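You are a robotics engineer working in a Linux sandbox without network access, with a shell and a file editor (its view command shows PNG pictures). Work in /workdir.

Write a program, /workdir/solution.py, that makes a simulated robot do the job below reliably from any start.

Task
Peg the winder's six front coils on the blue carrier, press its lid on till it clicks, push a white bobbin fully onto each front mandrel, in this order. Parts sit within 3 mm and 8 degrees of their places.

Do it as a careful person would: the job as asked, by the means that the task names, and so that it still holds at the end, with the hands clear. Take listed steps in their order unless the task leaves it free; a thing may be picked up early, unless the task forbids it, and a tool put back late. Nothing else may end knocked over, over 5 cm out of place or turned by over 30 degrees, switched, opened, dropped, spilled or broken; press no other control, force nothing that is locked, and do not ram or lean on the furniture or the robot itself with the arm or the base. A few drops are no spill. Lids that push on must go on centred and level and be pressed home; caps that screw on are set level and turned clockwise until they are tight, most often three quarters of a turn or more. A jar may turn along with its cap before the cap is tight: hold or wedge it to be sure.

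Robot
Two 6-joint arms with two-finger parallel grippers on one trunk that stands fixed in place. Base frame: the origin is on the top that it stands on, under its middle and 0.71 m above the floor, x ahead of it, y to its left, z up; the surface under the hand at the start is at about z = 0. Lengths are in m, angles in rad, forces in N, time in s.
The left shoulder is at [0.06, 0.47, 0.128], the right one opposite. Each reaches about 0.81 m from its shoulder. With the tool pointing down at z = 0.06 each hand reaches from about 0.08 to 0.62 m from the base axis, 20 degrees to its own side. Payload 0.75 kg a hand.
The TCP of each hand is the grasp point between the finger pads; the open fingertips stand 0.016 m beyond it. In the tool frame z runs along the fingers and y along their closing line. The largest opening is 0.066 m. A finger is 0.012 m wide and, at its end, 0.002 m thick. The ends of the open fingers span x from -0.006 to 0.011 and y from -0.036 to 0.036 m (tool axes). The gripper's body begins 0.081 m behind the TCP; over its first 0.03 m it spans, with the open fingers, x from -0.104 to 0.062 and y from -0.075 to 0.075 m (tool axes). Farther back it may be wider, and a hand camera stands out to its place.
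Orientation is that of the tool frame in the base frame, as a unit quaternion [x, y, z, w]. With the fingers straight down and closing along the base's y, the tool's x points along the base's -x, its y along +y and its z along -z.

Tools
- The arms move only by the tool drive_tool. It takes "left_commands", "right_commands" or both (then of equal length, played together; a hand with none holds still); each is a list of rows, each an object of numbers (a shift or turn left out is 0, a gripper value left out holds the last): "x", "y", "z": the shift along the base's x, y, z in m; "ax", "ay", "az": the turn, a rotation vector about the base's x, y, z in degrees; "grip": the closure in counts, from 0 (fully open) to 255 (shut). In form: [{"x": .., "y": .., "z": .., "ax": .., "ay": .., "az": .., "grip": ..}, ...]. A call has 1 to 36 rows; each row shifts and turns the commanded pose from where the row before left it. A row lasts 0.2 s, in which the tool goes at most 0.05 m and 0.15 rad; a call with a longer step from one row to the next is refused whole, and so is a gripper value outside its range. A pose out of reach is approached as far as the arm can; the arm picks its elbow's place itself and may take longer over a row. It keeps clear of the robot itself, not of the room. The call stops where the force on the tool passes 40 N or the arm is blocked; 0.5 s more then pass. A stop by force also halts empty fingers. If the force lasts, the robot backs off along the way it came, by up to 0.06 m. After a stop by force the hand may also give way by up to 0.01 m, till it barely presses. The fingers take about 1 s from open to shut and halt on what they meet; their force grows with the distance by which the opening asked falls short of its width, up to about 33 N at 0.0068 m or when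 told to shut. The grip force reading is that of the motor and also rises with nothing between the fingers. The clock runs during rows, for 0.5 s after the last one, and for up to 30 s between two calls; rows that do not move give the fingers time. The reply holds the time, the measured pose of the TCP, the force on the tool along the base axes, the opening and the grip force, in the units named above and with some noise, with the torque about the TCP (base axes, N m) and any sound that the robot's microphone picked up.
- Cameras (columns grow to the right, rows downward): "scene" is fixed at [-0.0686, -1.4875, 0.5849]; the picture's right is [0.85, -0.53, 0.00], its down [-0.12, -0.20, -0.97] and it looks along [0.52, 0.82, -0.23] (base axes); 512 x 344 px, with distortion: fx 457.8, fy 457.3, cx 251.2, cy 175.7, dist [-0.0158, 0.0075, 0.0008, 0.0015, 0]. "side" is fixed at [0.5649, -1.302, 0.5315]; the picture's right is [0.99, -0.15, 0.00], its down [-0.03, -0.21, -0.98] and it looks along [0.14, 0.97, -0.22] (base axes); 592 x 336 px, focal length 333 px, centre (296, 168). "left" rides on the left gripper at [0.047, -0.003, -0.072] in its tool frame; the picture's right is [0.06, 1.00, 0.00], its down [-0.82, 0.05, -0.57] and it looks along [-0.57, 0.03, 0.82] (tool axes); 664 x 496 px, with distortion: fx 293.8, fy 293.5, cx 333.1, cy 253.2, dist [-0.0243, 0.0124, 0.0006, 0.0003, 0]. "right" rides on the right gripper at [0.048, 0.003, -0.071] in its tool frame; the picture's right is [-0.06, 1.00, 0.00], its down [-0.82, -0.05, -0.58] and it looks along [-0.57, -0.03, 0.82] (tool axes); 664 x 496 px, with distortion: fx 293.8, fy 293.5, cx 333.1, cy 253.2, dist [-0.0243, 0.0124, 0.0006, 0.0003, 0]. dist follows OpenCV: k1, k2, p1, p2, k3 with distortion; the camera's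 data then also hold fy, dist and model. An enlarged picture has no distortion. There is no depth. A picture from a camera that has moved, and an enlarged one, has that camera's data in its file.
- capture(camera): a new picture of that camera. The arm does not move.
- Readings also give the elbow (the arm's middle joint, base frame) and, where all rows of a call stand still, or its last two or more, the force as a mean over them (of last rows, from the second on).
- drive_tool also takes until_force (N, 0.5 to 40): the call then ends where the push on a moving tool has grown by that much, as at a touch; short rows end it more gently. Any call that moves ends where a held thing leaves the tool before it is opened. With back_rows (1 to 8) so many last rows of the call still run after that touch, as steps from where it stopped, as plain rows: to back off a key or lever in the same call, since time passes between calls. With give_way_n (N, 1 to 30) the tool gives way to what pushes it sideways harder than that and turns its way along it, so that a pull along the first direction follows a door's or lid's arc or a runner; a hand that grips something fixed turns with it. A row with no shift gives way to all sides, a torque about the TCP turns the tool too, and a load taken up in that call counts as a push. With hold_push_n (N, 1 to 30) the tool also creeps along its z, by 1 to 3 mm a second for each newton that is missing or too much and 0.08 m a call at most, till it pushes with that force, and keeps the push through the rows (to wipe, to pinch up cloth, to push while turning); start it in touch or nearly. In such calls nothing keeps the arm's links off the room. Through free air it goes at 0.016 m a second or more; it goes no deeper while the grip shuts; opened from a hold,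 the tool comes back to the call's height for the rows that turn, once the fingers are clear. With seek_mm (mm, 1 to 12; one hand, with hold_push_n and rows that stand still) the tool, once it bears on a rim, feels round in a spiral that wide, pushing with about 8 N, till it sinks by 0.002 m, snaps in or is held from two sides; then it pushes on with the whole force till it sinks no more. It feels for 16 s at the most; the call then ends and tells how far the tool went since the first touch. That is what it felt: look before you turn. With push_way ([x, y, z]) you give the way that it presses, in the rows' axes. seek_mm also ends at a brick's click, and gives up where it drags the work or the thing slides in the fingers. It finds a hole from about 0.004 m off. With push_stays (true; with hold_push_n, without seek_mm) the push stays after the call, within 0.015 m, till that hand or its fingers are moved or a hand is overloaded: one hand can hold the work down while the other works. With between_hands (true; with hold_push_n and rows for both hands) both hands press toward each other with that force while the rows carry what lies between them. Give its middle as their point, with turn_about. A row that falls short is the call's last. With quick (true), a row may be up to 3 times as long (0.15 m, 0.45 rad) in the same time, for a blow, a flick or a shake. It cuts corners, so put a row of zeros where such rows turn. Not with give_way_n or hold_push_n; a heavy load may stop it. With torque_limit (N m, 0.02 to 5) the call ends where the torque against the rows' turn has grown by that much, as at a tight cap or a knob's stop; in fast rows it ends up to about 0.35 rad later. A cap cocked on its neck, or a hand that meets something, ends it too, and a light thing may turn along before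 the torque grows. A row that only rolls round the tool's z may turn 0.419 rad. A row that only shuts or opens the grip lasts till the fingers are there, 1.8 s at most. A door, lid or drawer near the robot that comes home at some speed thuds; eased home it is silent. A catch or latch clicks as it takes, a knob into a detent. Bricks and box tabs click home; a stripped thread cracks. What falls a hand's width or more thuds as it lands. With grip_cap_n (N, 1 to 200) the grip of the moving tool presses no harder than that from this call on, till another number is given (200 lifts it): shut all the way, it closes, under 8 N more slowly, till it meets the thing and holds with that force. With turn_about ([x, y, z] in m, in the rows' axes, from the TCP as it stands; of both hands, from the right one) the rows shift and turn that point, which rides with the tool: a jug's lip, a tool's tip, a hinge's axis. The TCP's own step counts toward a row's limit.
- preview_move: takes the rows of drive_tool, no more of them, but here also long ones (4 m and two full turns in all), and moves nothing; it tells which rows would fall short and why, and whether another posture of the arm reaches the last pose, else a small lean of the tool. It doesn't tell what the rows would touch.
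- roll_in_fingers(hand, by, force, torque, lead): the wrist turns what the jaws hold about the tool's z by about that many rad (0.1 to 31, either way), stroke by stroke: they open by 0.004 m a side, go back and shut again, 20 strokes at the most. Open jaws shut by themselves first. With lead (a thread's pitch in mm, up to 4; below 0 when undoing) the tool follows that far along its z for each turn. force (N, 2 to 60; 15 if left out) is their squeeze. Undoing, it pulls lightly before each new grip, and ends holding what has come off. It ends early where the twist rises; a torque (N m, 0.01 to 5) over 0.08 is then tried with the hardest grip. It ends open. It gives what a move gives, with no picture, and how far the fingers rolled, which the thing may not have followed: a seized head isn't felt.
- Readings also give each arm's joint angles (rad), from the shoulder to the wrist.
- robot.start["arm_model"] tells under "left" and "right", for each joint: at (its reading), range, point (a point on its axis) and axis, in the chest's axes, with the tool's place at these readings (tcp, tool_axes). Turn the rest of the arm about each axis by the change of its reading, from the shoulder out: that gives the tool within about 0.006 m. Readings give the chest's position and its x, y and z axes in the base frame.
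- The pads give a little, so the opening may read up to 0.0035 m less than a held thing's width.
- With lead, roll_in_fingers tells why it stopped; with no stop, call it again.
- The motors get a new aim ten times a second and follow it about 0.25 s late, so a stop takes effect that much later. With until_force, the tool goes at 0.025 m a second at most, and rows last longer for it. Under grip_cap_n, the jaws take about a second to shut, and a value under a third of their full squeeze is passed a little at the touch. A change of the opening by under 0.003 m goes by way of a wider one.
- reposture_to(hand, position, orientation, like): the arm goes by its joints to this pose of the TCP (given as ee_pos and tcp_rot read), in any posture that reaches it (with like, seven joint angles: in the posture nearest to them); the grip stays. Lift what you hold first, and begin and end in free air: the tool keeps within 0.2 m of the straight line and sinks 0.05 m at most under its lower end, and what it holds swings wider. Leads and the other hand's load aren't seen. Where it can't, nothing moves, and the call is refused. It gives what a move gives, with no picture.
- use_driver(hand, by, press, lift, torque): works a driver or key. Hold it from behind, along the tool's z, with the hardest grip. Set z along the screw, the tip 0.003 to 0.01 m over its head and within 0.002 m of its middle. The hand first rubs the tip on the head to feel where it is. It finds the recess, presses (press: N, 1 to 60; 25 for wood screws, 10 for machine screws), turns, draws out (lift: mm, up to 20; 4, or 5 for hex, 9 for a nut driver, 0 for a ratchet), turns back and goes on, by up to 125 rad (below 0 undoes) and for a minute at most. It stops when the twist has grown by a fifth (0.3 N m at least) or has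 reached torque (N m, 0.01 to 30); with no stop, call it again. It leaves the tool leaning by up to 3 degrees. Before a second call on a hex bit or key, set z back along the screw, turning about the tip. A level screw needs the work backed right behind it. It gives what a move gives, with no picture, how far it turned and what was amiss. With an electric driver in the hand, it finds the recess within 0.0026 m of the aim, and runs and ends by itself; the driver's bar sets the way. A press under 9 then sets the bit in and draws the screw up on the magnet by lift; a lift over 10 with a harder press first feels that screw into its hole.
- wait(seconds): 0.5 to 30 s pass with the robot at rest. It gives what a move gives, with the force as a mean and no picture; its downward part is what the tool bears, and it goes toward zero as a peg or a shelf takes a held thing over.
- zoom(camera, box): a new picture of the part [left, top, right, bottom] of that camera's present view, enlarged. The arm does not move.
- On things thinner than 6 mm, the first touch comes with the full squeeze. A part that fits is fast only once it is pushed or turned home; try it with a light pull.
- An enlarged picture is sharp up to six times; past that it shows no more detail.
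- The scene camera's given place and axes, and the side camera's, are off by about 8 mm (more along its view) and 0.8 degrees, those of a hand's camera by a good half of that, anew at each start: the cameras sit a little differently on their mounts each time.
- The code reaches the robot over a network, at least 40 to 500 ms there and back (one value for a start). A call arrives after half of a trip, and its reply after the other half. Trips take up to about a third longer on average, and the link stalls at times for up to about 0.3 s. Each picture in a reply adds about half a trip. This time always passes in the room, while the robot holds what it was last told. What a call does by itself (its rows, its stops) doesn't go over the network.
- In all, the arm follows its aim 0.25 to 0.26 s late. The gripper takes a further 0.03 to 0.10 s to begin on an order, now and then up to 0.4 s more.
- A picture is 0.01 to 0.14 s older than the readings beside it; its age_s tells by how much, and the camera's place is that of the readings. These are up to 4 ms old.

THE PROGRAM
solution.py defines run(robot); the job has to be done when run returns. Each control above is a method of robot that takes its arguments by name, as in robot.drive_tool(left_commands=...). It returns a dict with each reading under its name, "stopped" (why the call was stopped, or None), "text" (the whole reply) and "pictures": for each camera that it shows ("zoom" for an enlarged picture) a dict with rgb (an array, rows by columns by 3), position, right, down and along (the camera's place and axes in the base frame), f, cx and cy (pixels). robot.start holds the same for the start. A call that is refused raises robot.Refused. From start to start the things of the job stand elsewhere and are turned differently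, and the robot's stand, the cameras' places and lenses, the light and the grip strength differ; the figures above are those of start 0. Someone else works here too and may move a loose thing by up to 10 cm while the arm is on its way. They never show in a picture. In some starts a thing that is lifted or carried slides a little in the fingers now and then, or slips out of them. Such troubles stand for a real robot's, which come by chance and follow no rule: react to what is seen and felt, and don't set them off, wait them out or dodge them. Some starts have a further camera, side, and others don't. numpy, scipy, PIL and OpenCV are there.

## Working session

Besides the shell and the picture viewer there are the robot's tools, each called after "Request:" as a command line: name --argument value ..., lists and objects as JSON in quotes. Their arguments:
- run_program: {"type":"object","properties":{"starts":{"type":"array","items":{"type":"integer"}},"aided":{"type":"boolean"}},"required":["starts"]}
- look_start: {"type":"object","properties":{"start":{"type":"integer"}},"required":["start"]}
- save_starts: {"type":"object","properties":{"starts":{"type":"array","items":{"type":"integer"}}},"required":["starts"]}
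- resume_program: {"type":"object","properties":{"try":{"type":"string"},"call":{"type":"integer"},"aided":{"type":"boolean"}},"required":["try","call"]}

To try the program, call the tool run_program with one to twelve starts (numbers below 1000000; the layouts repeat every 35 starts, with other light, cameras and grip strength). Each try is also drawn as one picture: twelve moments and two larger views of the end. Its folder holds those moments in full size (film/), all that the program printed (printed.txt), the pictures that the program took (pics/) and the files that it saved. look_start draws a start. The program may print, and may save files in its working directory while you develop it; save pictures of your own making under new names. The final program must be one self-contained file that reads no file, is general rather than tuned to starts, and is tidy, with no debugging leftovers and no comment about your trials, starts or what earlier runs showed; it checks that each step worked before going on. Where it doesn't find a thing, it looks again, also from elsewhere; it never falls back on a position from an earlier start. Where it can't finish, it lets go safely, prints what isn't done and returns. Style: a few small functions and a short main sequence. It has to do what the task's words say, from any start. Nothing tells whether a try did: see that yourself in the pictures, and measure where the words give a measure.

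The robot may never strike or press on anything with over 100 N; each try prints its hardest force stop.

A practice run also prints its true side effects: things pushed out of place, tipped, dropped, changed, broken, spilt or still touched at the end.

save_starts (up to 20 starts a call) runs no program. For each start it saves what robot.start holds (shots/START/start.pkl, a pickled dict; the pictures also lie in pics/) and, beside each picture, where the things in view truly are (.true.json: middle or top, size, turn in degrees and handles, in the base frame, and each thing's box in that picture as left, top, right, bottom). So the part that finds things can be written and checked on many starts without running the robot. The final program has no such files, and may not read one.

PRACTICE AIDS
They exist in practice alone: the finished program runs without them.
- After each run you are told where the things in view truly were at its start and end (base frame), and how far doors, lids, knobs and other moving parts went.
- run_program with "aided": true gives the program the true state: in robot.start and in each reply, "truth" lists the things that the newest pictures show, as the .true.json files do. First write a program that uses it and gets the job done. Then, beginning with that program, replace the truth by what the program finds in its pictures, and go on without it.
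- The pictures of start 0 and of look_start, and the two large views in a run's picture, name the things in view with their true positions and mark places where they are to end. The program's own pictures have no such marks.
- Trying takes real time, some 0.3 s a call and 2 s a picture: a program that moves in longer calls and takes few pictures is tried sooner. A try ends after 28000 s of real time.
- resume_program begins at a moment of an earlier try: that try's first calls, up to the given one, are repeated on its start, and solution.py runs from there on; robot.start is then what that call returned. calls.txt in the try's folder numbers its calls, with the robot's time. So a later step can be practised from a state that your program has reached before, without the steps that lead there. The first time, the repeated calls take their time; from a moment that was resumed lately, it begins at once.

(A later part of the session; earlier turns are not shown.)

```bash
cd /workdir; cat src/geo.py src/models.py
```

```text
from collections import namedtuple
from contextlib import suppress
from itertools import product
from types import SimpleNamespace

import cv2
import numpy as np
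from scipy.ndimage import gaussian_filter1d
from scipy.spatial import ConvexHull
from scipy.spatial.transform import Rotation

MM = 1e-3
DEG = np.pi / 180
EX, EY, EZ = np.eye(3)


# ---------------------------------------------------------------- poses (4 x 4 matrices)

def pose(at=(0, 0, 0), rot=np.eye(3)):
    T = np.eye(4)
    T[:3, :3], T[:3, 3] = rot, at
    return T


def turn(vector):
    return Rotation.from_rotvec(vector).as_matrix()


def turn_of(rot):
    return Rotation.from_matrix(rot).as_rotvec()


def inv(T):
    return pose(-T[:3, :3].T @ T[:3, 3], T[:3, :3].T)


def apply(T, points):
    return np.asarray(points) @ T[:3, :3].T + T[:3, 3]


def unit(v):
    return v / (np.linalg.norm(v, axis=-1, keepdims=True) + 1e-12)


def shifted(T, x=0.0, y=0.0, z=0.0):
    """T moved along its own axes."""
    return T @ pose((x, y, z))


def spun(T, angle):
    """T turned about its own z."""
    return T @ pose(rot=turn(EZ * angle))


def gap(A, B):
    """Shift and turn from A to B, in A's axes."""
    D = inv(A) @ B
    return np.r_[D[:3, 3], turn_of(D[:3, :3])]


# ---------------------------------------------------------------- wire models of the things (mm)

def rect(half_x, half_y, z, x=0.0, y=0.0):
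    return np.array([(x + i * half_x, y + j * half_y, z) for i, j in ((1, 1), (-1, 1), (-1, -1), (1, -1))], float)


def rounded(half_x, half_y, radius, z):
    corners = rect(half_x - radius, half_y - radius, z)
    return np.array([c + radius * np.array([np.cos(a), np.sin(a), 0]) for k, c in enumerate(corners)
                     for a in np.pi / 2 * (k + np.linspace(0, 1, 5))])


class Shape:
    """Short straight edge pieces, and convex solids that may hide them."""

    def __init__(self, piece):
        self.piece, self.ends, self.solids = piece, np.zeros((0, 2, 3)), []

    def lines(self, starts, stops):
        for a, b in zip(np.asarray(starts, float), np.asarray(stops, float)):
            marks = np.linspace(a, b, int(np.linalg.norm(b - a) / self.piece) + 2) * MM
            self.ends = np.concatenate([self.ends, np.stack([marks[:-1], marks[1:]], 1)])
        return self

    def ring(self, points):
        return self.lines(points, np.roll(points, -1, 0))

    def solid(self, *rings):
        self.solids.append(np.unique(ConvexHull(np.vstack(rings) * MM).equations.round(8), axis=0))
        return self

    def block(self, low, high):
        return self.ring(low).ring(high).lines(low, high).solid(low, high)

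    def add(self, other, at):
        at = np.array(at) * MM
        self.ends = np.concatenate([self.ends, other.ends + at])
        self.solids += [np.c_[planes[:, :3], planes[:, 3] - planes[:, :3] @ at] for planes in other.solids]
        return self

    def hides(self, eye, points, grow=-0.05 * MM):
        """Which of the points can't be seen from the eye (both in the shape's axes)."""
        hidden = np.zeros(len(points), bool)
        for planes in self.solids:
            slope = (points - eye) @ planes[:, :3].T
            with np.errstate(divide="ignore", invalid="ignore"):
                t = (grow - planes[:, 3] - planes[:, :3] @ eye) / slope
            enter = np.where(slope < 0, t, 0).max(1)
            hidden |= enter < np.where(slope >= 0, t, 1).min(1).clip(max=1)
        return hidden


# ---------------------------------------------------------------- pictures and model fitting

class View:
    """A picture without distortion. Poses given to it are in the camera's axes."""

    def __init__(self, picture):
        self.f, self.centre = picture["f"], np.array([picture["cx"], picture["cy"]])
        self.rgb = np.ascontiguousarray(picture["rgb"])
        self.size = np.array(self.rgb.shape[1::-1])
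        if "dist" in picture:
            lens = np.array([[self.f, 0, self.centre[0]], [0, self.f, self.centre[1]], [0, 0, 1]])
            given = lens * [[1, 1, 1], [1, picture["fy"] / self.f, 1], [1, 1, 1]]
            maps = cv2.initUndistortRectifyMap(given, np.array(picture["dist"], float), None, lens,
                                               tuple(self.size), cv2.CV_32FC1)
            self.rgb = cv2.remap(self.rgb, *maps, cv2.INTER_CUBIC, borderMode=cv2.BORDER_REPLICATE)
        self.tone = np.sqrt(self.rgb.astype(np.float32) + 8)
        self.blockers = []

    def pixels(self, points):
        return points[..., :2] / np.maximum(points[..., 2:], 1e-3) * self.f + self.centre

    def rays(self, pixels):
        flat = (np.asarray(pixels, float) - self.centre) / self.f
        return np.concatenate([flat, np.ones(flat.shape[:-1] + (1,))], -1)

    def visible(self, shape, T):
        """The shape's edge pieces that show when it lies at T."""
        middle = shape.ends.mean(1)
        seen = apply(T, middle)
        ends = self.pixels(apply(T, shape.ends))
        keep = (seen[:, 2] > 0.01) & ((ends > 5) & (ends < self.size - 6)).all((1, 2))
        keep &= np.linalg.norm(ends[:, 1] - ends[:, 0], axis=1) > 1
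        keep &= ~shape.hides(inv(T)[:3, 3], middle)
        for other, place in self.blockers:
            keep &= ~other.hides(inv(place)[:3, 3], apply(inv(place), seen), grow=1.2 * MM)
        return shape.ends[keep]

    def edges(self, ends, reach):
        """For each piece (pixels): its normal, and how far along it the best edge lies, and how clear it is."""
        middle, half = ends.mean(1), (ends[:, 1] - ends[:, 0]) / 2
        normal = unit(half[:, ::-1] * [1, -1])
        steps = np.arange(-int(reach) - 4, int(reach) + 4.1, 0.5)
        grid = (middle[:, None, None] + normal[:, None, None] * steps[:, None, None]
                + half[:, None, None] * np.linspace(-0.8, 0.8, 7)[:, None]).astype(np.float32)
        strip = cv2.remap(self.tone, grid.reshape(len(ends), -1, 2), None, cv2.INTER_LINEAR,
                          borderMode=cv2.BORDER_REPLICATE).reshape(len(ends), len(steps), 7, 3).mean(2)
        slope = 2 * np.linalg.norm(gaussian_filter1d(strip, 1.8, axis=1, order=1), axis=2)
        left, mid, right = slope[:, :-2], slope[:, 1:-1], slope[:, 2:]
        place = steps[1:-1] + 0.25 * (left - right) / np.minimum(left - 2 * mid + right, -1e-6)
        clear = np.where((mid > left) & (mid >= right), mid ** 2 / (mid ** 2 + 0.25 ** 2), 0)
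        pick = np.arange(len(ends)), (clear * np.sqrt(mid) / (1 + (2 * steps[1:-1] / reach) ** 4)).argmax(1)
        return normal, np.where(clear[pick] > 0, place[pick], 0), clear[pick]

    def fit(self, shape, T, doubt, prior=None, reaches=(8, 6, 4, 3, 2, 2)):
        """Pull the shape onto the picture's edges. doubt: spread of shift and turn about the prior.

        Returns the pose and the share of the visible edges that were found."""
        prior = T if prior is None else prior
        share = 0.0
        for reach in reaches:
            ends = self.visible(shape, T)
            if len(ends) < 8:
                return T, 0.0
            points = ends.mean(1)
            normal, offset, clear = self.edges(self.pixels(apply(T, ends)), reach)
            target = self.pixels(apply(T, points)) + normal * offset[:, None]
            for _ in range(4):
                seen = apply(T, points)
                miss = ((target - self.pixels(seen)) * normal).sum(1)
                pull = np.c_[normal, -(normal * seen[:, :2]).sum(1) / seen[:, 2]] * self.f / seen[:, 2:] @ T[:3, :3]
                rows = np.c_[pull, np.cross(points, pull)]
                weight = clear / (1 + (3 * miss / reach) ** 2) / (0.5 + reach / 4) ** 2
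                step = np.linalg.solve((rows.T * weight) @ rows + np.diag(doubt ** -2.0),
                                       rows.T @ (weight * miss) + gap(T, prior) / doubt ** 2)
                T = T @ pose(step[:3], turn(step[3:]))
            share = np.mean((clear > 0.4) & (np.abs(miss) < 1.3))
        return T, share

    def edge_maps(self, shrink):
        """How clear an edge runs through each pixel, for eight directions of its normal."""
        small = cv2.GaussianBlur(cv2.resize(self.tone, None, fx=1 / shrink, fy=1 / shrink,
                                            interpolation=cv2.INTER_AREA), (0, 0), 0.7)
        gx, gy = (cv2.Sobel(small, cv2.CV_32F, i, 1 - i, scale=1 / 8) for i in (1, 0))
        across = [np.linalg.norm(gx * np.cos(a) + gy * np.sin(a), axis=2) for a in np.arange(8) * np.pi / 8]
        maps = []
        for k in range(8):
            strength = np.maximum(across[k] - 1.5 * across[k - 4], 0)
            strength = (strength / (strength + 0.25)).astype(np.float32)
            maps.append(cv2.GaussianBlur(strength, (0, 0), 0.6) - cv2.GaussianBlur(strength, (0, 0), 4))
        return maps

    def search(self, shape, guesses, radius, shrink=2, keep=4):
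        """Slide each guess over the picture, by up to radius (m). Returns the best poses, best first."""
        far = int(radius * self.f / guesses[0][2, 3] / shrink) + 1
        maps = [np.pad(m, far + 1) for m in self.edge_maps(shrink)]
        found = []
        for T in guesses:
            ends = self.pixels(apply(T, self.visible(shape, T)))
            if len(ends) < 8:
                continue
            run = ends[:, 1] - ends[:, 0]
            ways = np.rint(np.arctan2(-run[:, 0], run[:, 1]) * 8 / np.pi).astype(int) % 8
            spots = np.rint((ends.mean(1) + 0.5) / shrink - 0.5).astype(int) + 1
            score = sum(maps[k][v:v + 2 * far + 1, u:u + 2 * far + 1] for k, (u, v) in zip(ways, spots)) / len(ends)
            v, u = np.unravel_index(score.argmax(), score.shape)
            slide = np.array([u - far, v - far, 0]) * shrink * T[2, 3] / self.f
            found.append((score.max(), pose(slide) @ T))
        return [T for _, T in sorted(found, key=lambda item: -item[0])[:keep]]
from geo import *


# ---------------------------------------------------------------- the things
# Each has its origin amid its top or outer face, z into it and y along its length.

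def part_shape(piece=3.1):
    """A coil or bobbin."""
    face = rounded(11.85, 12.85, 8.4, 0)
    shape = Shape(piece).ring(face).solid(face, face + EZ).ring(face + 17.8 * EZ)
    return shape.ring(rect(5.3, 11.75, -0.06)).ring(rect(4.15, 4.15, -0.06)).solid(rect(5, 5, 1), rect(5, 5, 17.8))


def carrier_shape(coils):
    """With coils on so many pegs. Its origin is level with their tops."""
    shape = Shape(5).ring(rect(44.3, 70.3, 25.7)).ring(rect(45, 71, 29.5)).solid(rect(45, 71, 30), rect(44.5, 70.5, 25.7))
    deck = rect(39.8, 65.6, 25), rect(39.8, 65.6, 22), rect(38.3, 64, 19)
    shape.ring(deck[0]).ring(deck[1]).ring(deck[2]).solid(*deck)
    for x, y in PEGS[:coils]:
        shape.add(part_shape(4.5), (x, y, 0))
    for x, y in PEGS[coils:]:
        neck, tip = rect(3.7, 3.7, 6.5, x, y), rect(2.45, 2.45, 4, x, y)
        shape.block(rect(3.7, 3.7, 19, x, y), neck).ring(tip).solid(neck, tip)
    return shape


def mandrel_shape():
    """A bare mandrel on its holder, in the axes of a part that sits on it."""
    tip, neck, foot = rect(2.65, 2.65, 1), rect(3.93, 3.93, 3.5), rect(3.93, 3.93, 19)
    return Shape(2.5).ring(rect(11.8, 11.8, 19.3)).ring(tip).ring(neck).lines(neck, foot).solid(tip, neck, foot)


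def handle_shape():
    """The lid's blue handle."""
    return Shape(2.5).block(rect(6.3, 22, 0), rect(6.3, 22, 15.8))


def finger_shape(width):
    """The edges of both fingers: origin between their tips, in the tool's axes."""
    shape = Shape(3)
    for side in np.array([(1, 1, 1), (1, -1, 1)]):
        half = width / MM / 2 - 0.12
        near, far, outer = np.array([(4.78, half, 0), (-4.78, half, 0), (4.78, half + 2.8, 0)])
        shape.lines(np.array([near, far, outer]) * side,
                    np.array([far, far + (-8.8, 2.4, -25), outer + (5.35, 9.7, -25)]) * side)
    return shape


def finger_blocks(width):
    """The room that the fingers take up."""
    shape = Shape(3)
    for side in np.array([(1, 1, 1), (1, -1, 1)]):
        half = width / MM / 2
        shape.solid(rect(4.8, 1.4, 0, 0, half + 1.4) * side, rect(22, 11, -50, 0, half + 12) * side)
    return shape


def blue(r, g, b):
    return (b > 1.3 * g + 8) & (b > 1.6 * r)


def white(r, g, b):
    """Patches where a disc of a part's size is lighter than the ring round it."""
    light = cv2.blur(np.minimum(r, b), (2, 2))
    ways = np.array([(np.cos(a), np.sin(a)) for a in np.arange(12) * np.pi / 6])
    ring = lambda radius: [np.roll(light, way, (0, 1)) for way in np.rint(ways * radius).astype(int)]
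    score = np.percentile(ring(4.3), 25, axis=0) / (np.percentile(ring(8.5), 70, axis=0) + 10)
    peaks = (score > 1.05) & (score == cv2.dilate(score, np.ones((13, 13))))
    return cv2.dilate(peaks.astype(np.uint8), np.ones((11, 11)))


def black(r, g, b):
    light = r + g + b
    return light < 0.45 * cv2.morphologyEx(light, cv2.MORPH_CLOSE, np.ones((20, 20)))


def green(r, g, b):
    return (g > 1.7 * r + 10) & (g > 0.9 * b)


# span: of a picture of it; width, depth: of the grip on it; height, colour, outline: as it stands on the table
Kind = namedtuple("Kind", "name shape span width depth height colour outline", defaults=[None] * 5)
PEGS = [(x, y) for y in (44, 0, -44) for x in (-21, 21)]
PART = part_shape()
COIL = Kind("coil", PART, 0.035, 0.026, 0.015, 0.019, black, (0.026, 0.028))
BOBBIN = Kind("bobbin", PART, 0.035, 0.026, 0.0135, 0.025, white, (0.026, 0.028))
CARRIERS = [Kind("carrier", carrier_shape(coils), 0.11, 0.0074, 0.011, 0.03, blue, (0.08, 0.125)) for coils in range(7)]
LID = Kind("lid", handle_shape(), 0.06, 0.044, 0.011, 0.047, blue, (0.017, 0.045))
MANDREL = Kind("mandrel", mandrel_shape(), 0.04)
```

```bash
cd /workdir; cat src/hand.py
```

```text
from models import *


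# ---------------------------------------------------------------- an arm with its gripper and camera

JOINTS = [0, 1, 3, 4, 5, 6]
STIFFNESS = np.array([72, 150, 170, 60, 110, 10])
WAIST_TORQUE = 4.3
TIPS = pose((0.0025, 0, 0.016))
STILL = np.zeros(6)
PECKS = np.array([(0, 0), (0, 0)] + sorted(product((-1, 1, -3, 3), repeat=2), key=np.linalg.norm)) * 1.1 * MM


class Trouble(Exception):
    """A step did not work out."""


def twist(A, B):
    """Shift and turn from A to B, in the base's axes."""
    return np.r_[B[:3, 3] - A[:3, 3], turn_of(B[:3, :3] @ A[:3, :3].T)]


def as_row(step):
    return dict(zip(("x", "y", "z", "ax", "ay", "az"), map(float, np.r_[step[:3], step[3:] / DEG])))


def camera_pose(picture):
    u, _, v = np.linalg.svd(np.c_[picture["right"], picture["down"], picture["along"]])
    return pose(picture["position"], u @ v)


class Hand:
    """Its pose is that of the point between the fingertips; its load is the pose of the held thing from there."""

    def __init__(self, robot, name):
        self.robot, self.name, self.side = robot, name, 1 if name == "left" else -1
        self.model = robot.start["arm_model"][name]
        self.lean, self.slack, self.heard = np.eye(3), STILL, ""
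        self.holds, self.load = None, None
        self.note(robot.start)
        self.mount = inv(self.tcp) @ camera_pose(robot.start["pictures"][name])
        self.eye = inv(TIPS) @ self.mount

    def note(self, reply):
        value = lambda key: np.array(reply[f"{self.name}_{key}"], float)
        self.tcp = pose(value("ee_pos"), Rotation.from_quat(value("tcp_rot")).as_matrix())
        self.angles, self.force = value("joint angles")[JOINTS], value("wrist_force")
        self.width, self.stopped = float(value("width")), reply["stopped"]
        self.heard += reply["text"]

    @property
    def pose(self):
        read = self.tcp @ TIPS
        return pose(read[:3, 3], self.lean @ read[:3, :3])

    @property
    def camera(self):
        return self.pose @ self.eye

    @property
    def held(self):
        return self.pose @ self.load

    def tcp_for(self, target):
        return pose(target[:3, 3], self.lean.T @ target[:3, :3]) @ inv(TIPS)

    def kinematics(self, angles):
        """The TCP's pose at these joint angles, and the Jacobian."""
        T, axes = np.eye(4), []
        for k, angle in zip(JOINTS, angles):
            point, axis = apply(T, self.model["point"][k]), T[:3, :3] @ unit(np.array(self.model["axis"][k]))
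            rot = turn(axis * (angle - self.model["at"][k]))
            T = pose(point - rot @ point, rot) @ T
            axes.append((point, axis))
        T = T @ pose(self.model["tcp"])
        return T, np.array([np.r_[np.cross(axis, T[:3, 3] - point), axis] for point, axis in axes]).T

    def reaches(self, target):
        rows = [as_row(twist(self.tcp, self.tcp_for(target)))]
        return "fall short" not in self.robot.preview_move(**{f"{self.name}_commands": rows})["text"]

    def drive(self, steps, grip=None, **options):
        rows = [as_row(step) for step in steps]
        if grip is not None:
            rows[0]["grip"] = float(np.clip(255 * (1 - grip / 0.066), 0, 255))
        self.note(self.robot.drive_tool(**{f"{self.name}_commands": rows}, **options))
        if self.stopped:
            self.slack = STILL

    def grip(self, width):
        self.drive([STILL], grip=width)

    def move(self, ways, stride, **options):
        """Straight moves, one after the other. Joints that turn back are led through their friction's dead band."""
        steps, angles = [], self.angles
        for way in ways:
            count = int(max(np.linalg.norm(way[:3]) / stride, np.linalg.norm(way[3:]) / 0.11)) + 1
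            for _ in range(count):
                J = self.kinematics(angles)[1]
                change, band = in_joints(J, way / count), dead_band(J)
                lead = J @ (band * (np.clip(self.slack + change * count / 3e-3, -1, 1) - self.slack))
                lead /= max(1, np.linalg.norm(lead[:3]) / 0.018, np.linalg.norm(lead[3:]) / 0.038)
                self.slack = self.slack + in_joints(J, lead) / band
                steps.append(way / count + lead)
                angles = angles + change
        for first in range(0, len(steps), 36):
            self.drive(steps[first:first + 36], **options)
            if self.stopped:
                break

    def travel(self, *targets, stride=0.03, **options):
        stops = [self.tcp] + [self.tcp_for(target) for target in targets]
        self.move([twist(a, b) for a, b in zip(stops, stops[1:])], stride, **options)
        if self.stopped or np.linalg.norm(twist(self.tcp, stops[-1])[:3]) > 0.035:
            raise Trouble(f"the {self.name} hand did not get where it was sent")

    def push(self, way, stride=0.002, **options):
        """Shift the command. Returns how far the hand followed."""
        start = self.tcp[:3, 3]
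        self.move([np.r_[way, 0, 0, 0]], stride, **options)
        return (self.tcp[:3, 3] - start) @ unit(way)

    def approach(self, target, axis, within=0.7 * MM, tries=6):
        """Run up to the target along the axis till the reading is on it, so that no joint has to turn back later."""
        J = self.kinematics(self.angles)[1]
        joints = in_joints(J, np.r_[axis * 0.008, 0, 0, 0])
        run = J @ (np.sign(joints) * np.maximum(np.abs(joints), 0.008))
        run[:3] += axis * max(0.008 - run[:3] @ axis, 0)
        for k in range(tries):
            way = twist(self.tcp, self.tcp_for(target)) * (1 if k < 2 else 0.7)
            self.move([way - run, STILL] + [run / 4] * 4, 0.02)
            miss = twist(self.pose, target)
            beside = np.linalg.norm(np.cross(miss[:3], axis))
            if beside < within and abs(miss[:3] @ axis) < 1.5 * MM and np.linalg.norm(miss[3:]) < 1.2 * DEG:
                break

    def enter(self, seat, tip, depth):
        """Feel the held part onto a pin whose tip it meets that far before its seat; push it on gently by the depth."""
        axis, enough = seat[:3, 2], 0.4 * depth
        for x, y in PECKS:
            self.approach(shifted(seat, x, y, -tip - 0.0035) @ inv(self.load), axis)
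            self.push(axis * (0.0035 + depth), until_force=5)
            went = gap(seat, self.held)[2] + tip
            if went > enough:
                return
            enough = min(enough, went + 0.3 * depth)
        raise Trouble(f"a {self.holds.name} did not find its pin")

    def spring(self, force):
        """How far the command must lead the soft arm to press with that force. The weak waist is spared."""
        here, J = self.kinematics(self.angles)
        waist = J[:3, 0] @ force
        force = force + EY * (np.clip(waist, -WAIST_TORQUE, WAIST_TORQUE) - waist) / J[1, 0]
        return twist(here, self.kinematics(self.angles + J[:3].T @ force / STIFFNESS)[0])

    def slide(self, axis, length, force, most):
        """Force a tight thing along the axis, by that length or till the most force fails. Returns how far it went."""
        start, lead, sent = self.tcp[:3, 3], self.spring(force), 0.002
        done = lambda: (self.tcp[:3, 3] - start) @ axis
        self.push(axis * sent)
        self.drive([lead / 4] * 4 + [STILL])
        limit = most
        while done() < length and sent < length + 0.03 and -self.force @ axis < limit and not self.stopped:
            sent += 0.002
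            limit = most + 6 * (self.push(axis * 0.002) > 0.6 * MM)
        went = done()
        if not self.stopped:
            self.drive([(np.r_[axis * (went - sent), 0, 0, 0] - lead) / 4] * 4 + [STILL])
        return went

    def view(self, middle=None, span=0.0):
        """A picture of the hand's camera; with a middle, enlarged to about that span (m) around it."""
        if middle is None:
            picture = self.robot.capture(camera=self.name)["pictures"][self.name]
        else:
            lens, seen = self.robot.start["pictures"][self.name], apply(inv(self.camera), middle)
            size = np.array(lens["rgb"].shape[1::-1])
            half = size / 2 * np.clip(span * lens["f"] / seen[2] / size[1], 0.17, 0.95)
            spot = np.clip(seen[:2] / seen[2] * lens["f"] + (lens["cx"], lens["cy"]), half, size - half)
            box = [int(v) for v in np.r_[spot - half, spot + half]]
            picture = self.robot.zoom(camera=self.name, box=box)["pictures"]["zoom"]
        self.tcp = camera_pose(picture) @ inv(self.mount)
        view = View(picture)
        view.blockers = [(finger_blocks(self.width), inv(self.eye))]
        return view

    def find_fingers(self):
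        """Learn where the camera sits, as seen from the fingertips. Returns the share of their edges that showed."""
        view, shape, guess = self.view(self.pose[:3, 3], 0.065), finger_shape(self.width), inv(self.eye)
        view.blockers = []
        guesses = [pose(guess[:3, 3] * k, guess[:3, :3]) for k in np.arange(0.86, 1.15, 0.015)]
        fits = [view.fit(shape, T, np.r_[[0.01] * 3, [0.004] * 3]) for T in view.search(shape, guesses, 0.015)]
        T, share = max(fits, key=lambda fit: fit[1])
        self.eye = inv(T)
        return share

    def locate(self, view, shape, guess, radius, spins):
        """The pose of a shape near its guessed pose, and the share of its edges that showed."""
        T = inv(self.camera) @ guess
        steps = int(min(radius / T[2, 3], 0.3) / 0.04)
        guesses = [spun(pose(T[:3, 3] * (1 + 0.04 * k), T[:3, :3]), a * DEG)
                   for k in range(-steps, steps + 1) for a in spins]
        doubt = np.r_[[0.01] * 3, [3 * DEG] * 2, 5 * DEG]
        fits = [view.fit(shape, T, doubt) for T in view.search(shape, guesses, radius, shrink=3)]
        T, share = max(fits, key=lambda fit: fit[1], default=(T, 0))
        return self.camera @ T, share

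    def look(self, kind, guess, radius, spins=(0,), least=0.55):
        """The pose of a thing within the radius of its guessed pose."""
        view = self.view(guess[:3, 3], kind.span + 2 * radius)
        if self.holds not in (None, kind):
            view.blockers.append((self.holds.shape, inv(self.eye) @ self.load))
        found, share = self.locate(view, kind.shape, guess, radius, spins)
        if share < least:
            raise Trouble(f"the {kind.name} was not seen where it was expected")
        return found

    def level(self, seen, axes=None):
        """Correct the hand's lean so that the seen thing stands upright, or gets these axes. Returns its pose."""
        fix = turn(np.cross(seen[:3, 2], -EZ)) if axes is None else axes @ seen[:3, :3].T
        self.lean, tips = fix @ self.lean, self.pose[:3, 3]
        return pose(tips - fix @ tips, fix) @ seen


def in_joints(J, step):
    return np.linalg.solve(J.T @ J + 1e-5 * np.eye(6), J.T @ step)


def dead_band(J):
    """How far each joint trails its command. The shoulder's friction grows with the arm's reach."""
    lever = abs(J[2, 1] - 0.12 * np.cross(J[3:, 1], J[3:, 5])[2])
    return np.array([4.7, 28 * lever + 0.1, 8.5, 3, 2.7, 5.5]) * 1e-3
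```

```bash
cd /workdir; cat src/job.py; cat solution.py; cat tools/build.py
```

```text
from hand import *


# ---------------------------------------------------------------- the bench

def tool(tilt, yaw=0.0):
    """The axes of a tool that is tilted forward from straight down, and then turned about the vertical (degrees)."""
    return turn(EZ * yaw * DEG) @ turn(EY * (180 - tilt) * DEG)


DOWN, AHEAD = tool(0), tool(90)
PITCH, ROW_HEIGHT = 0.1, 0.227
TRAY_AHEAD, TRAY_LOW, TRAY_TOP = 0.0885, 0.072, 0.087
WORK_SPOT, LID_SPOT, SWAP_SPOT = np.array([(0.2, 0.005), (0.1, -0.2), (0.14, -0.075)])
LOW, HIGH = 0.15, 0.24
SPINS = (-6, -3, 0, 3, 6)


def place(T):
    return T[:2, 3]


def apart(a, b):
    return np.linalg.norm(np.subtract(a, b))


def moved(T, way):
    return pose(way) @ T


def tipped(about_y, about_x=0):
    return pose(rot=turn(np.array([about_x, about_y, 0]) * DEG))


def rest(hand):
    """Take the hand back to its own side, out of the other one's way."""
    hand.lean = np.eye(3)
    if hand.side * hand.pose[1, 3] < 0.33 or hand.pose[2, 3] < 0.26:
        y = hand.side * max(hand.side * hand.pose[1, 3], 0.05)
        hand.travel(pose([0.22, y, 0.22], tool(30)), pose([0.24, 0.37 * hand.side, 0.3], tool(30)))


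def hover(hand, spot, height=LOW):
    """Point the hand at a spot on the table from above, short of the winder and within the arm's reach."""
    x = min(spot[0], hand.front - 0.16)
    y = hand.side * max(hand.side * spot[1], 0.65 * (height - 0.2))
    hand.lean = np.eye(3)
    hand.travel(pose([x, y, height], tool(np.arctan2(spot[0] - x, height) / DEG)))


def face(hand, station, back=0.06, up=0.0, grip=None):
    """Bring the hand level in front of a station."""
    target = shifted(station, x=-up, z=-back)
    ways = [] if hand.pose[0, 2] > 0.9 else [pose([station[0, 3] - 0.13, target[1, 3], 0.22], tool(45))]
    hand.travel(*ways, target, grip=grip)


# ---------------------------------------------------------------- finding things

def find_stations(hand, count):
    """The poses of so many front coils, from the hand's own end of the row inward."""
    for y in (0.1, 0.05, 0.15) if hand.side > 0 else (-0.37, -0.32, -0.27):
        guess = pose([0.415, y, ROW_HEIGHT], AHEAD)
        face(hand, guess, back=0.105, up=0.022, grip=0.045)
        with suppress(Trouble):
            if hand.find_fingers() < 0.8:
                continue
            coil = hand.look(COIL, guess, 0.06, SPINS, least=0.7)
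            break
    else:
        raise Trouble("the winder's coils were not found")
    with suppress(Trouble):
        for _ in range(6):
            coil = hand.level(coil, AHEAD)
            face(hand, coil, back=0.075, up=0.022)
            coil = hand.level(hand.look(COIL, coil, 0.01, SPINS), AHEAD)
            coil = hand.look(COIL, shifted(coil, y=hand.side * PITCH), 0.012, least=0.65)
    hand.front = coil[0, 3]
    row = [shifted(coil, y=-hand.side * PITCH * k) for k in range(count)]
    return [SimpleNamespace(pose=T, hand=hand, lean=hand.lean, pulled=False, filled=False) for T in row[::hand.side]]


def top_view(hand, view, height):
    """The picture's colours on a level grid at that height, and the grid's x and y."""
    grid = np.stack(np.meshgrid(np.arange(0.03, 0.46, 0.002), np.arange(-0.58, 0.22, 0.002), [height], indexing="ij"), -1)
    pixels = view.pixels(apply(inv(hand.camera), grid[:, :, 0])).astype(np.float32)
    return np.moveaxis(cv2.remap(view.rgb, pixels, None, cv2.INTER_LINEAR), 2, 0).astype(float), grid[:, :, 0, :2]


def tray_edge(hand, view):
    """How far ahead the winder's tray begins to overhang the table."""
    colours, grid = top_view(hand, view, TRAY_TOP)
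    tray = grid[green(*colours), 0]
    return np.percentile(tray, 1) if len(tray) > 100 else hand.front - TRAY_AHEAD


def sightings(hand, view, kind):
    """Rough poses of the patches on the table that have the kind's colour and size."""
    colours, grid = top_view(hand, view, kind.height)
    mask = cv2.morphologyEx(kind.colour(*colours).astype(np.uint8), cv2.MORPH_CLOSE, np.ones((4, 4)))
    count, labels = cv2.connectedComponents(mask)
    found = []
    for label in range(1, count):
        middle, size, angle = cv2.minAreaRect(grid[labels == label].astype(np.float32) / MM)
        ratio = np.sort(size) * MM / kind.outline
        if ((ratio > 0.55) & (ratio < 1.5)).all():
            yaw = (angle + 90 * (size[0] > size[1]) + 90) % 180 - 90
            found.append(pose(np.r_[np.array(middle) * MM, kind.height], tool(0, yaw)))
    return found


def handy(hand, thing):
    """The same thing, turned by half a turn if that suits the hand's wrist better."""
    return thing if thing[:3, 1] @ tool(0, -20 * hand.side)[:, 1] > 0 else spun(thing, np.pi)


def pick_out(hand, kind, near):
    """The pose of the thing of that kind, in the present view, that is nearest to a spot; or None."""
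    view, spins = hand.view(), range(0, 180, 10) if kind.shape is PART else SPINS
    for guess in sorted(sightings(hand, view, kind), key=lambda T: apart(place(T), near))[:6]:
        with suppress(Trouble):
            thing = hand.level(hand.look(kind, guess, 0.015, spins))
            hand.tray = tray_edge(hand, view)
            return thing


def find(hand, kind, near, bias=(0, 0)):
    """Look for a thing, first near a spot and then round about. Of several, take the one toward the bias."""
    lookouts = [(near, LOW)] + [((x, near[1] + y), HIGH) for y in (0, 0.12, -0.12) for x in (0.16, 0.3)]
    for spot, height in lookouts:
        hover(hand, spot, height)
        thing = pick_out(hand, kind, np.add(near, bias))
        if thing is not None and (height > LOW or apart(place(thing), spot) > 0.07):
            hover(hand, place(thing))
            thing = pick_out(hand, kind, place(thing))
        if thing is not None:
            return thing
    raise Trouble(f"the {kind.name} was not found")


# ---------------------------------------------------------------- taking and leaving things

def lean_for(hand, kind, spot):
    """The least tilt about its closing line at which the hand reaches a spot without touching the tray."""
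    back = np.arange(0, 0.1, 0.002)
    edges = np.vstack([np.c_[i * (0.0048 + 0.35 * back), j * (kind.width / 2 + 0.0073 + 0.39 * back), -back]
                       for i in (1, -1) for j in (1, -1)])
    target = lambda tilt: shifted(spot, z=kind.depth) @ tipped(-tilt)

    def room(tilt):
        x, _, z = apply(target(tilt), edges).T
        return (hand.tray - x[(z > TRAY_LOW - 0.02) & (z < TRAY_TOP + 0.005)].max(initial=0)) / MM

    for tilt in sorted(range(-30, 61, 10), key=lambda tilt: abs(tilt) + 5 * max(8 - room(tilt), 0)):
        if room(tilt) > 0 and hand.reaches(shifted(target(tilt), x=0.006, z=0.004)):
            return tipped(-tilt)
    raise Trouble(f"the {kind.name} lies out of reach")


def grab(hand, kind, thing, hold=np.eye(4), lean=np.eye(4)):
    """Close the fingers on a thing that has just been seen, at the given place of it. Returns the thing's pose."""
    aim = lambda back: shifted(shifted(thing @ hold, z=kind.depth) @ lean, z=-back)
    hand.travel(aim(kind.depth + 0.05), aim(kind.depth + 0.03), grip=kind.width + 0.009)
    seen = hand.look(kind, thing, 0.018, (-4, 0, 4))
    thing = hand.level(seen, AHEAD if thing[0, 2] > 0.9 else None)
    axis = aim(0)[:3, 2]
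    hand.approach(aim(kind.depth + 0.005), axis, within=MM)
    hand.push(axis * ((aim(0) - hand.pose)[:3, 3] @ axis), stride=0.003)
    if np.linalg.norm(gap(hand.pose, aim(0))[:3]) > 0.005:
        raise Trouble(f"the fingers did not get round the {kind.name}")
    if kind is COIL:
        thing = hand.look(kind, thing, 0.005)
    hand.grip(0)
    if abs(hand.width - (kind.width - 0.002)) > 0.004:
        raise Trouble(f"the fingers missed the {kind.name}")
    hand.holds, hand.load = kind, inv(hand.pose) @ thing
    return thing


def let_go(hand):
    """Open the fingers and draw them back."""
    hand.grip(hand.holds.width + 0.009)
    hand.holds = None
    hand.push(-hand.pose[:3, 2] * 0.035, stride=0.007)


def lift(hand):
    """Raise the held thing from the table, drawing it out from under the tray."""
    hand.travel(moved(hand.pose, EZ * 0.018), stride=0.006)
    out = moved(hand.pose, EX * min(hand.tray - (0.08 if hand.holds is LID else 0.005) - hand.pose[0, 3], 0))
    hand.travel(out, shifted(out, z=-0.06))


def put_down(hand, spot):
    """Stand the held thing on the table."""
    there = pose(np.r_[spot, hand.holds.height + 0.02], DOWN) @ inv(hand.load)
    hand.travel(moved(there, EZ * 0.06), there)
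    hand.push(-EZ * 0.005)
    hand.push(-EZ * 0.045, until_force=5)
    let_go(hand)


def regard_load(hand):
    """See how the thing sits in the fingers; it may have tipped between them."""
    view, fits = hand.view(hand.held[:3, 3], hand.holds.span + 0.012), []
    for tilts in (0, 0), (0, 8), (0, -8), (12, 0), (-12, 0), (24, 0), (-24, 0):
        fits.append(hand.locate(view, hand.holds.shape, hand.pose @ tipped(*tilts) @ hand.load, 0.008, (-4, 0, 4)))
        if fits[-1][1] > 0.8:
            break
    seen, share = max(fits, key=lambda fit: fit[1])
    if share < 0.6:
        raise Trouble(f"the {hand.holds.name} sits badly in the fingers")
    hand.load = inv(hand.pose) @ seen


def take(hand, kind, near, bias=(0, 0)):
    """Pick a thing up from the table, unless the hand has it already."""
    if not hand.holds:
        thing = handy(hand, find(hand, kind, near, bias))
        grab(hand, kind, thing, lean=lean_for(hand, kind, thing))
        lift(hand)
    regard_load(hand)


def attempt(step, hand, *args):
    """Do a step with that hand. After a mishap, draw the hand back and begin the step anew."""
    for tries_left in range(5, -1, -1):
        try:
            rest(hand.other)
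            return step(hand, *args)
        except Trouble:
            if hand.holds:
                hand.grip(0)
            if not hand.holds or hand.width < hand.holds.width - 0.009:
                hand.holds = None
                hand.grip(max(min(hand.width + 0.009, 0.053), 0.035))
            hand.push(-hand.pose[:3, 2] * 0.04, stride=0.007)
            if not tries_left:
                raise


# ---------------------------------------------------------------- the carrier and its lid

def seats(carrier):
    return [shifted(carrier, x * MM, y * MM) for x, y in PEGS]


def park_lid(hand, bench):
    """Clear the lid from the middle of the table."""
    take(hand, LID, bench.lid)
    put_down(hand, LID_SPOT)
    bench.lid = LID_SPOT


def find_carrier(hand, bench):
    carrier = find(hand, CARRIERS[bench.pegged], bench.carrier)
    bench.carrier = place(carrier)
    return carrier


def draw_carrier(hand, bench):
    """Slide the carrier, by a peg or a pegged coil, to where both hands reach it, and set it straight."""
    carrier, kind = find_carrier(hand, bench), CARRIERS[bench.pegged]
    number = np.argmin([apart(place(T), (0.18, 0.02 * hand.side)) for T in seats(carrier)])
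    hold = seats(carrier)[number]
    if number < bench.pegged:
        kind = kind._replace(width=COIL.width)
    else:
        hold = max((spun(shifted(hold, z=0.004), k * np.pi / 2) for k in range(4)), key=lambda T: T[1, 1])
    carrier = grab(hand, kind, carrier, inv(carrier) @ hold, lean_for(hand, kind, hold))
    try:
        hand.travel(pose(np.r_[WORK_SPOT, carrier[2, 3] + 0.002], DOWN) @ inv(hand.load), stride=0.008)
    finally:
        bench.carrier = place(hand.held)
        let_go(hand)


def reach_carrier(hand, bench, spot_of):
    """The carrier's pose. A free hand draws it back first if the spot of it is too near to anything else."""
    carrier = find_carrier(hand, bench)
    x, y = spot_of(carrier)
    if not (0.14 < x < hand.tray - 0.04 and -0.13 + 0.06 * hand.side < y < 0.068):
        attempt(draw_carrier, hand.other if hand.holds else hand, bench)
        rest(hand.other)
        carrier = find_carrier(hand, bench)
    return carrier


def close_lid(hand, bench):
    """Press the lid on till it clicks, and slide the closed carrier out of the way."""
    if hand.holds:
        park_lid(hand, bench)
    carrier = handy(hand, reach_carrier(hand, bench, place))
    over = lambda height: shifted(carrier, z=-0.022 - height) @ inv(hand.load)
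    take(hand, LID, bench.lid)
    hand.travel(moved(hand.pose, EZ * 0.03), over(0.08))
    for height, radius in (0.06, 0.02), (0.015, 0.005):
        hand.travel(over(height))
        regard_load(hand)
        carrier = hand.level(hand.look(CARRIERS[6], carrier, radius, SPINS, least=0.45))
    hand.approach(over(0.008), -EZ)
    hand.heard = ""
    hand.push(-EZ * 0.006)
    hand.slide(-EZ, 0.02, force=-EZ * 8, most=26)
    if "snap" not in hand.heard:
        raise Trouble("the lid did not click")
    hand.push(EY * (0.055 - carrier[1, 3]), stride=0.008)
    let_go(hand)


# ---------------------------------------------------------------- coils and bobbins

def part_on(hand, station):
    """The pose of the coil or bobbin on a station's mandrel, or None."""
    hand.lean = station.lean
    face(hand, station.pose, grip=0.045)
    with suppress(Trouble):
        return hand.look(COIL, shifted(station.pose, z=-0.004), 0.02, SPINS, least=0.68)


def pull_coil(hand, station, coil):
    """Draw a coil off its mandrel, bearing down so that the turret stays put."""
    coil = grab(hand, COIL, coil)
    if not station.pulled:
        station.pose, station.lean, station.pulled = coil, hand.lean, True
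    if hand.slide(-EX, 0.024, force=np.array([-13, 0, -4]), most=28) < 0.024:
        let_go(hand)
        raise Trouble("a coil did not come off")
    face(hand, station.pose)


def peg_coil(hand, bench):
    """Put the held coil on the next peg. The hand looks from a little beyond it, where the coil doesn't hide it."""
    seat = lambda carrier: seats(carrier)[bench.pegged]
    over = lambda height, beyond=0.0: shifted(seat(carrier), x=-beyond, z=-height) @ inv(hand.load)
    carrier = reach_carrier(hand, bench, lambda T: place(seat(T)))
    hand.travel(over(0.06, 0.012), over(0.034, 0.012))
    regard_load(hand)
    carrier = hand.level(hand.look(CARRIERS[bench.pegged], carrier, 0.01, (-3, 0, 3), least=0.45))
    hand.enter(seat(carrier), 0.015, 0.021)
    if gap(seat(carrier), hand.held)[2] < -0.003:
        raise Trouble("a coil did not go onto its peg")
    let_go(hand)
    hand.look(COIL, seat(carrier), 0.004)
    bench.pegged += 1


def move_coil(hand, bench, station):
    if not hand.holds:
        spot = place(hand.pose)
        coil = part_on(hand, station)
        if coil is None:
            take(hand, COIL, spot)
        else:
            pull_coil(hand, station, coil)
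    peg_coil(hand, bench)


def hand_over_bobbin(hand, bench):
    """Stand one of the farther bobbins where the other hand reaches it."""
    take(hand, BOBBIN, bench.bobbins, bias=(0.3, 0))
    hand.travel(pose([0.2, hand.pose[1, 3], 0.12], DOWN))
    put_down(hand, SWAP_SPOT)


def mount_bobbin(hand, station):
    """Push the held bobbin onto a station's mandrel."""
    before = lambda back, up: shifted(station.pose, x=-up, z=-back) @ inv(hand.load)
    hand.lean = station.lean
    face(hand, station.pose, back=0.065, up=0.02)
    regard_load(hand)
    hand.travel(before(0.032, 0.021))
    seen, eye = shifted(hand.look(MANDREL, station.pose, 0.008), z=0.01)[:3, 3], hand.camera[:3, 3]
    middle = shifted(station.pose, z=0.01)[:3, 3]
    station.pose = moved(station.pose, (eye + (seen - eye) * (middle - eye)[0] / (seen - eye)[0] - middle) / 3)
    hand.enter(station.pose, 0.017, 0.004)
    hand.slide(EX, 0.005 - gap(station.pose, hand.held)[2], force=EX * 12, most=24)
    if gap(station.pose, hand.held)[2] < -0.009:
        raise Trouble("a bobbin did not go onto its mandrel")
    let_go(hand)


def press_bobbin(hand, bobbin):
    """Push a bobbin the rest of its way with the fingertips."""
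    hand.grip(0.012)
    hand.approach(shifted(bobbin, z=-0.005), EX, within=1.5 * MM)
    hand.push(EX * 0.005)
    hand.slide(EX, 0.02, force=EX * 12, most=24)
    hand.push(-EX * 0.03, stride=0.007)


def fit_bobbin(hand, bench, station):
    if not station.filled:
        if hand.side > 0:
            take(hand, BOBBIN, SWAP_SPOT)
        else:
            take(hand, BOBBIN, bench.bobbins, bias=(-0.3, 0))
        if hand.load[2, 2] < np.cos(6 * DEG):
            put_down(hand, SWAP_SPOT)
            take(hand, BOBBIN, SWAP_SPOT)
        mount_bobbin(hand, station)
    for allowed in 0.0006, 0.001, 0.0015, 0.002:
        bobbin = part_on(hand, station)
        station.filled = bobbin is not None
        if not station.filled:
            raise Trouble("a bobbin did not stay on its mandrel")
        if gap(station.pose, bobbin)[2] > -allowed:
            return
        press_bobbin(hand, bobbin)
    raise Trouble("a bobbin did not go fully onto its mandrel")


# ---------------------------------------------------------------- the job

def work(left, right, todo):
    """Do the job, and strike each part off the list once it is done."""
    stations = attempt(find_stations, left, 2) + attempt(find_stations, right, 4)
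    bench = SimpleNamespace(lid=(0.25, -0.09), carrier=(0.25, 0.08), bobbins=(right.front - 0.17, -0.38), pegged=0)
    attempt(park_lid, right, bench)
    attempt(draw_carrier, left, bench)
    for station in stations:
        attempt(move_coil, station.hand, bench, station)
    todo.pop(0)
    attempt(close_lid, right, bench)
    todo.pop(0)
    for station in stations:
        if station.hand is left:
            attempt(hand_over_bobbin, right, bench)
        attempt(fit_bobbin, station.hand, bench, station)
    todo.pop(0)


def clear_hand(hand):
    """Stand on the table whatever the hand still holds, and take the hand away."""
    rest(hand.other)
    if hand.holds:
        put_down(hand, LID_SPOT if hand.holds is LID else SWAP_SPOT)
    rest(hand)


def run(robot):
    left, right = Hand(robot, "left"), Hand(robot, "right")
    left.other, right.other = right, left
    todo = ["pegging all six coils", "pressing the lid on", "mounting all six bobbins"]
    try:
        work(left, right, todo)
    except (Trouble, robot.Refused) as trouble:
        print(f"Stopped, as {trouble}. Not done: {', '.join(todo)}.")
    for hand in right, left:
        with suppress(Trouble, robot.Refused):
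            clear_hand(hand)
import sys; sys.path.insert(0,'/workdir/tools')
from dbg import *
run=dev(J.run)
import re
head='"""Peg the winder\'s six front coils on the carrier, press its lid on, and push a bobbin onto each mandrel."""\n'
parts=[open(f'/workdir/src/{n}.py').read() for n in ('geo','models','hand','job')]
parts=[re.sub(r'^from (geo|models|hand) import \*\n+','',p) for p in parts]
open('/workdir/solution.py','w').write(head+'\n\n'.join(p.rstrip('\n')+'\n' for p in parts))
```

```bash
cd /workdir; cat tools/dbg.py; cat tools/lg.sh; ls runs/031_start29 | head -30; cat runs/031_start29/printed.txt | tail -20
```

```text
"""dev only: hooks that log looks and steps"""
from rec import *
import hand as H, job as J, functools
from job import *
S={'k':0,'R':None,'depth':0}
def say(*a): print('  '*S['depth']+' '.join(str(x) for x in a))
_loc=H.Hand.locate
def locate(self,view,shape,guess,radius,spins):
    T,sh=_loc(self,view,shape,guess,radius,spins); S['k']+=1
    name=[k.name for k in (COIL,*CARRIERS,LID,MANDREL) if k.shape is shape]; name=name[0] if name else 'x'
    keep('v%03d'%S['k'],draw(view,shape,inv(self.camera)@T))
    S['R'].log[-1].update(view=S['k'],kind_=name,camera=self.camera,found=T,guess=guess,share=sh,eye=self.eye,width=self.width,load=self.load if self.holds else None,hand=self.name)
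    say('look v%03d'%S['k'],name,'sh %.2f'%sh,mmdeg(gap(guess,T)),'at',T[:3,3]*1e3)
    return T,sh
H.Hand.locate=locate
def wrap(mod,name):
    f=getattr(mod,name)
    @functools.wraps(f)
    def g(*a,**k):
        R=S['R']; old=R.tag; R.tag=name; n=R.n
        if name not in QUIET: say('>',name,a[0].name[0] if a and hasattr(a[0],'name') else '',*[x.name for x in a[1:] if isinstance(x,Kind)],'call',n)
        S['depth']+=1
        try:
            r=f(*a,**k)
            if name in('slide','find_fingers'): say(name,'-> %.4f'%r)
            if name=='enter': say('entered',mmdeg(gap(a[1],a[0].held)))
            if name=='approach': say('approach',R.n-n,'calls, miss',mmdeg(gap(a[1],a[0].pose)))
            if name=='sightings': say('sightings',[tuple(int(v*1e3) for v in T[:2,3]) for T in r])
            if name=='tray_edge': say('tray %.3f'%r)
            if name=='lean_for': say('lean',int(round(-turn_of(r[:3,:3])[1]/DEG)))
            if name=='part_on' and r is not None: say('part on',mmdeg(gap(a[1].pose,r)))
            if name=='regard_load': say('load',mmdeg(gap(np.eye(4),a[0].load)))
            return r
        except Trouble as e:
            if not hasattr(e,'told'): e.told=1; say('!! TROUBLE at',R.n,'in',name,':',e,'|',(a[0].stopped or '')[20:70])
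            raise
        finally: S['depth']-=1; R.tag=old
    setattr(mod,name,g); globals()[name]=g
QUIET={'tray_edge','part_on','find_carrier','reach_carrier','pick_out','approach','sightings','lean_for','regard_load','find_fingers','hover','face','slide','touch_down','lift','let_go','rest'}
import inspect
for n,f in list(vars(J).items()):
    if inspect.isfunction(f) and f.__module__=='job' and list(inspect.signature(f).parameters)[:1] in (['hand'],['job'],['self']) and n not in('handy','top_view'): wrap(J,n)
wrap(J,'attempt') if 0 else None
for n in('approach','slide','find_fingers','enter'): wrap(H.Hand,n)
def dev(main):
    def run(robot):
        R=S['R']=Rec(robot); out=sys.stdout; sys.stdout=open('log.txt','w',buffering=1)
        try: main(R)
        except Exception: traceback.print_exc(file=sys.stdout)
        finally: sys.stdout=out
        R.save()
    return run
#!/bin/bash
awk -v a=$2 -v b=$3 '{ if ($1 ~ /^[0-9]+$/) n=$1; if (n>=a && n<=b) print }' /workdir/runs/$1/log.txt | sed 's/^ *//' | cut -c1-${4:-130}
calls.txt
film
film.png
log.pkl
log.txt
pics
printed.txt
solution.py
v001.jpg
v002.jpg
v003.jpg
v004.jpg
v005.jpg
v006.jpg
v007.jpg
v008.jpg
v009.jpg
v010.jpg
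v011.jpg
v012.jpg
v013.jpg
v014.jpg
v015.jpg
v016.jpg
v017.jpg
v018.jpg
v019.jpg
v020.jpg
v021.jpg
v022.jpg
```

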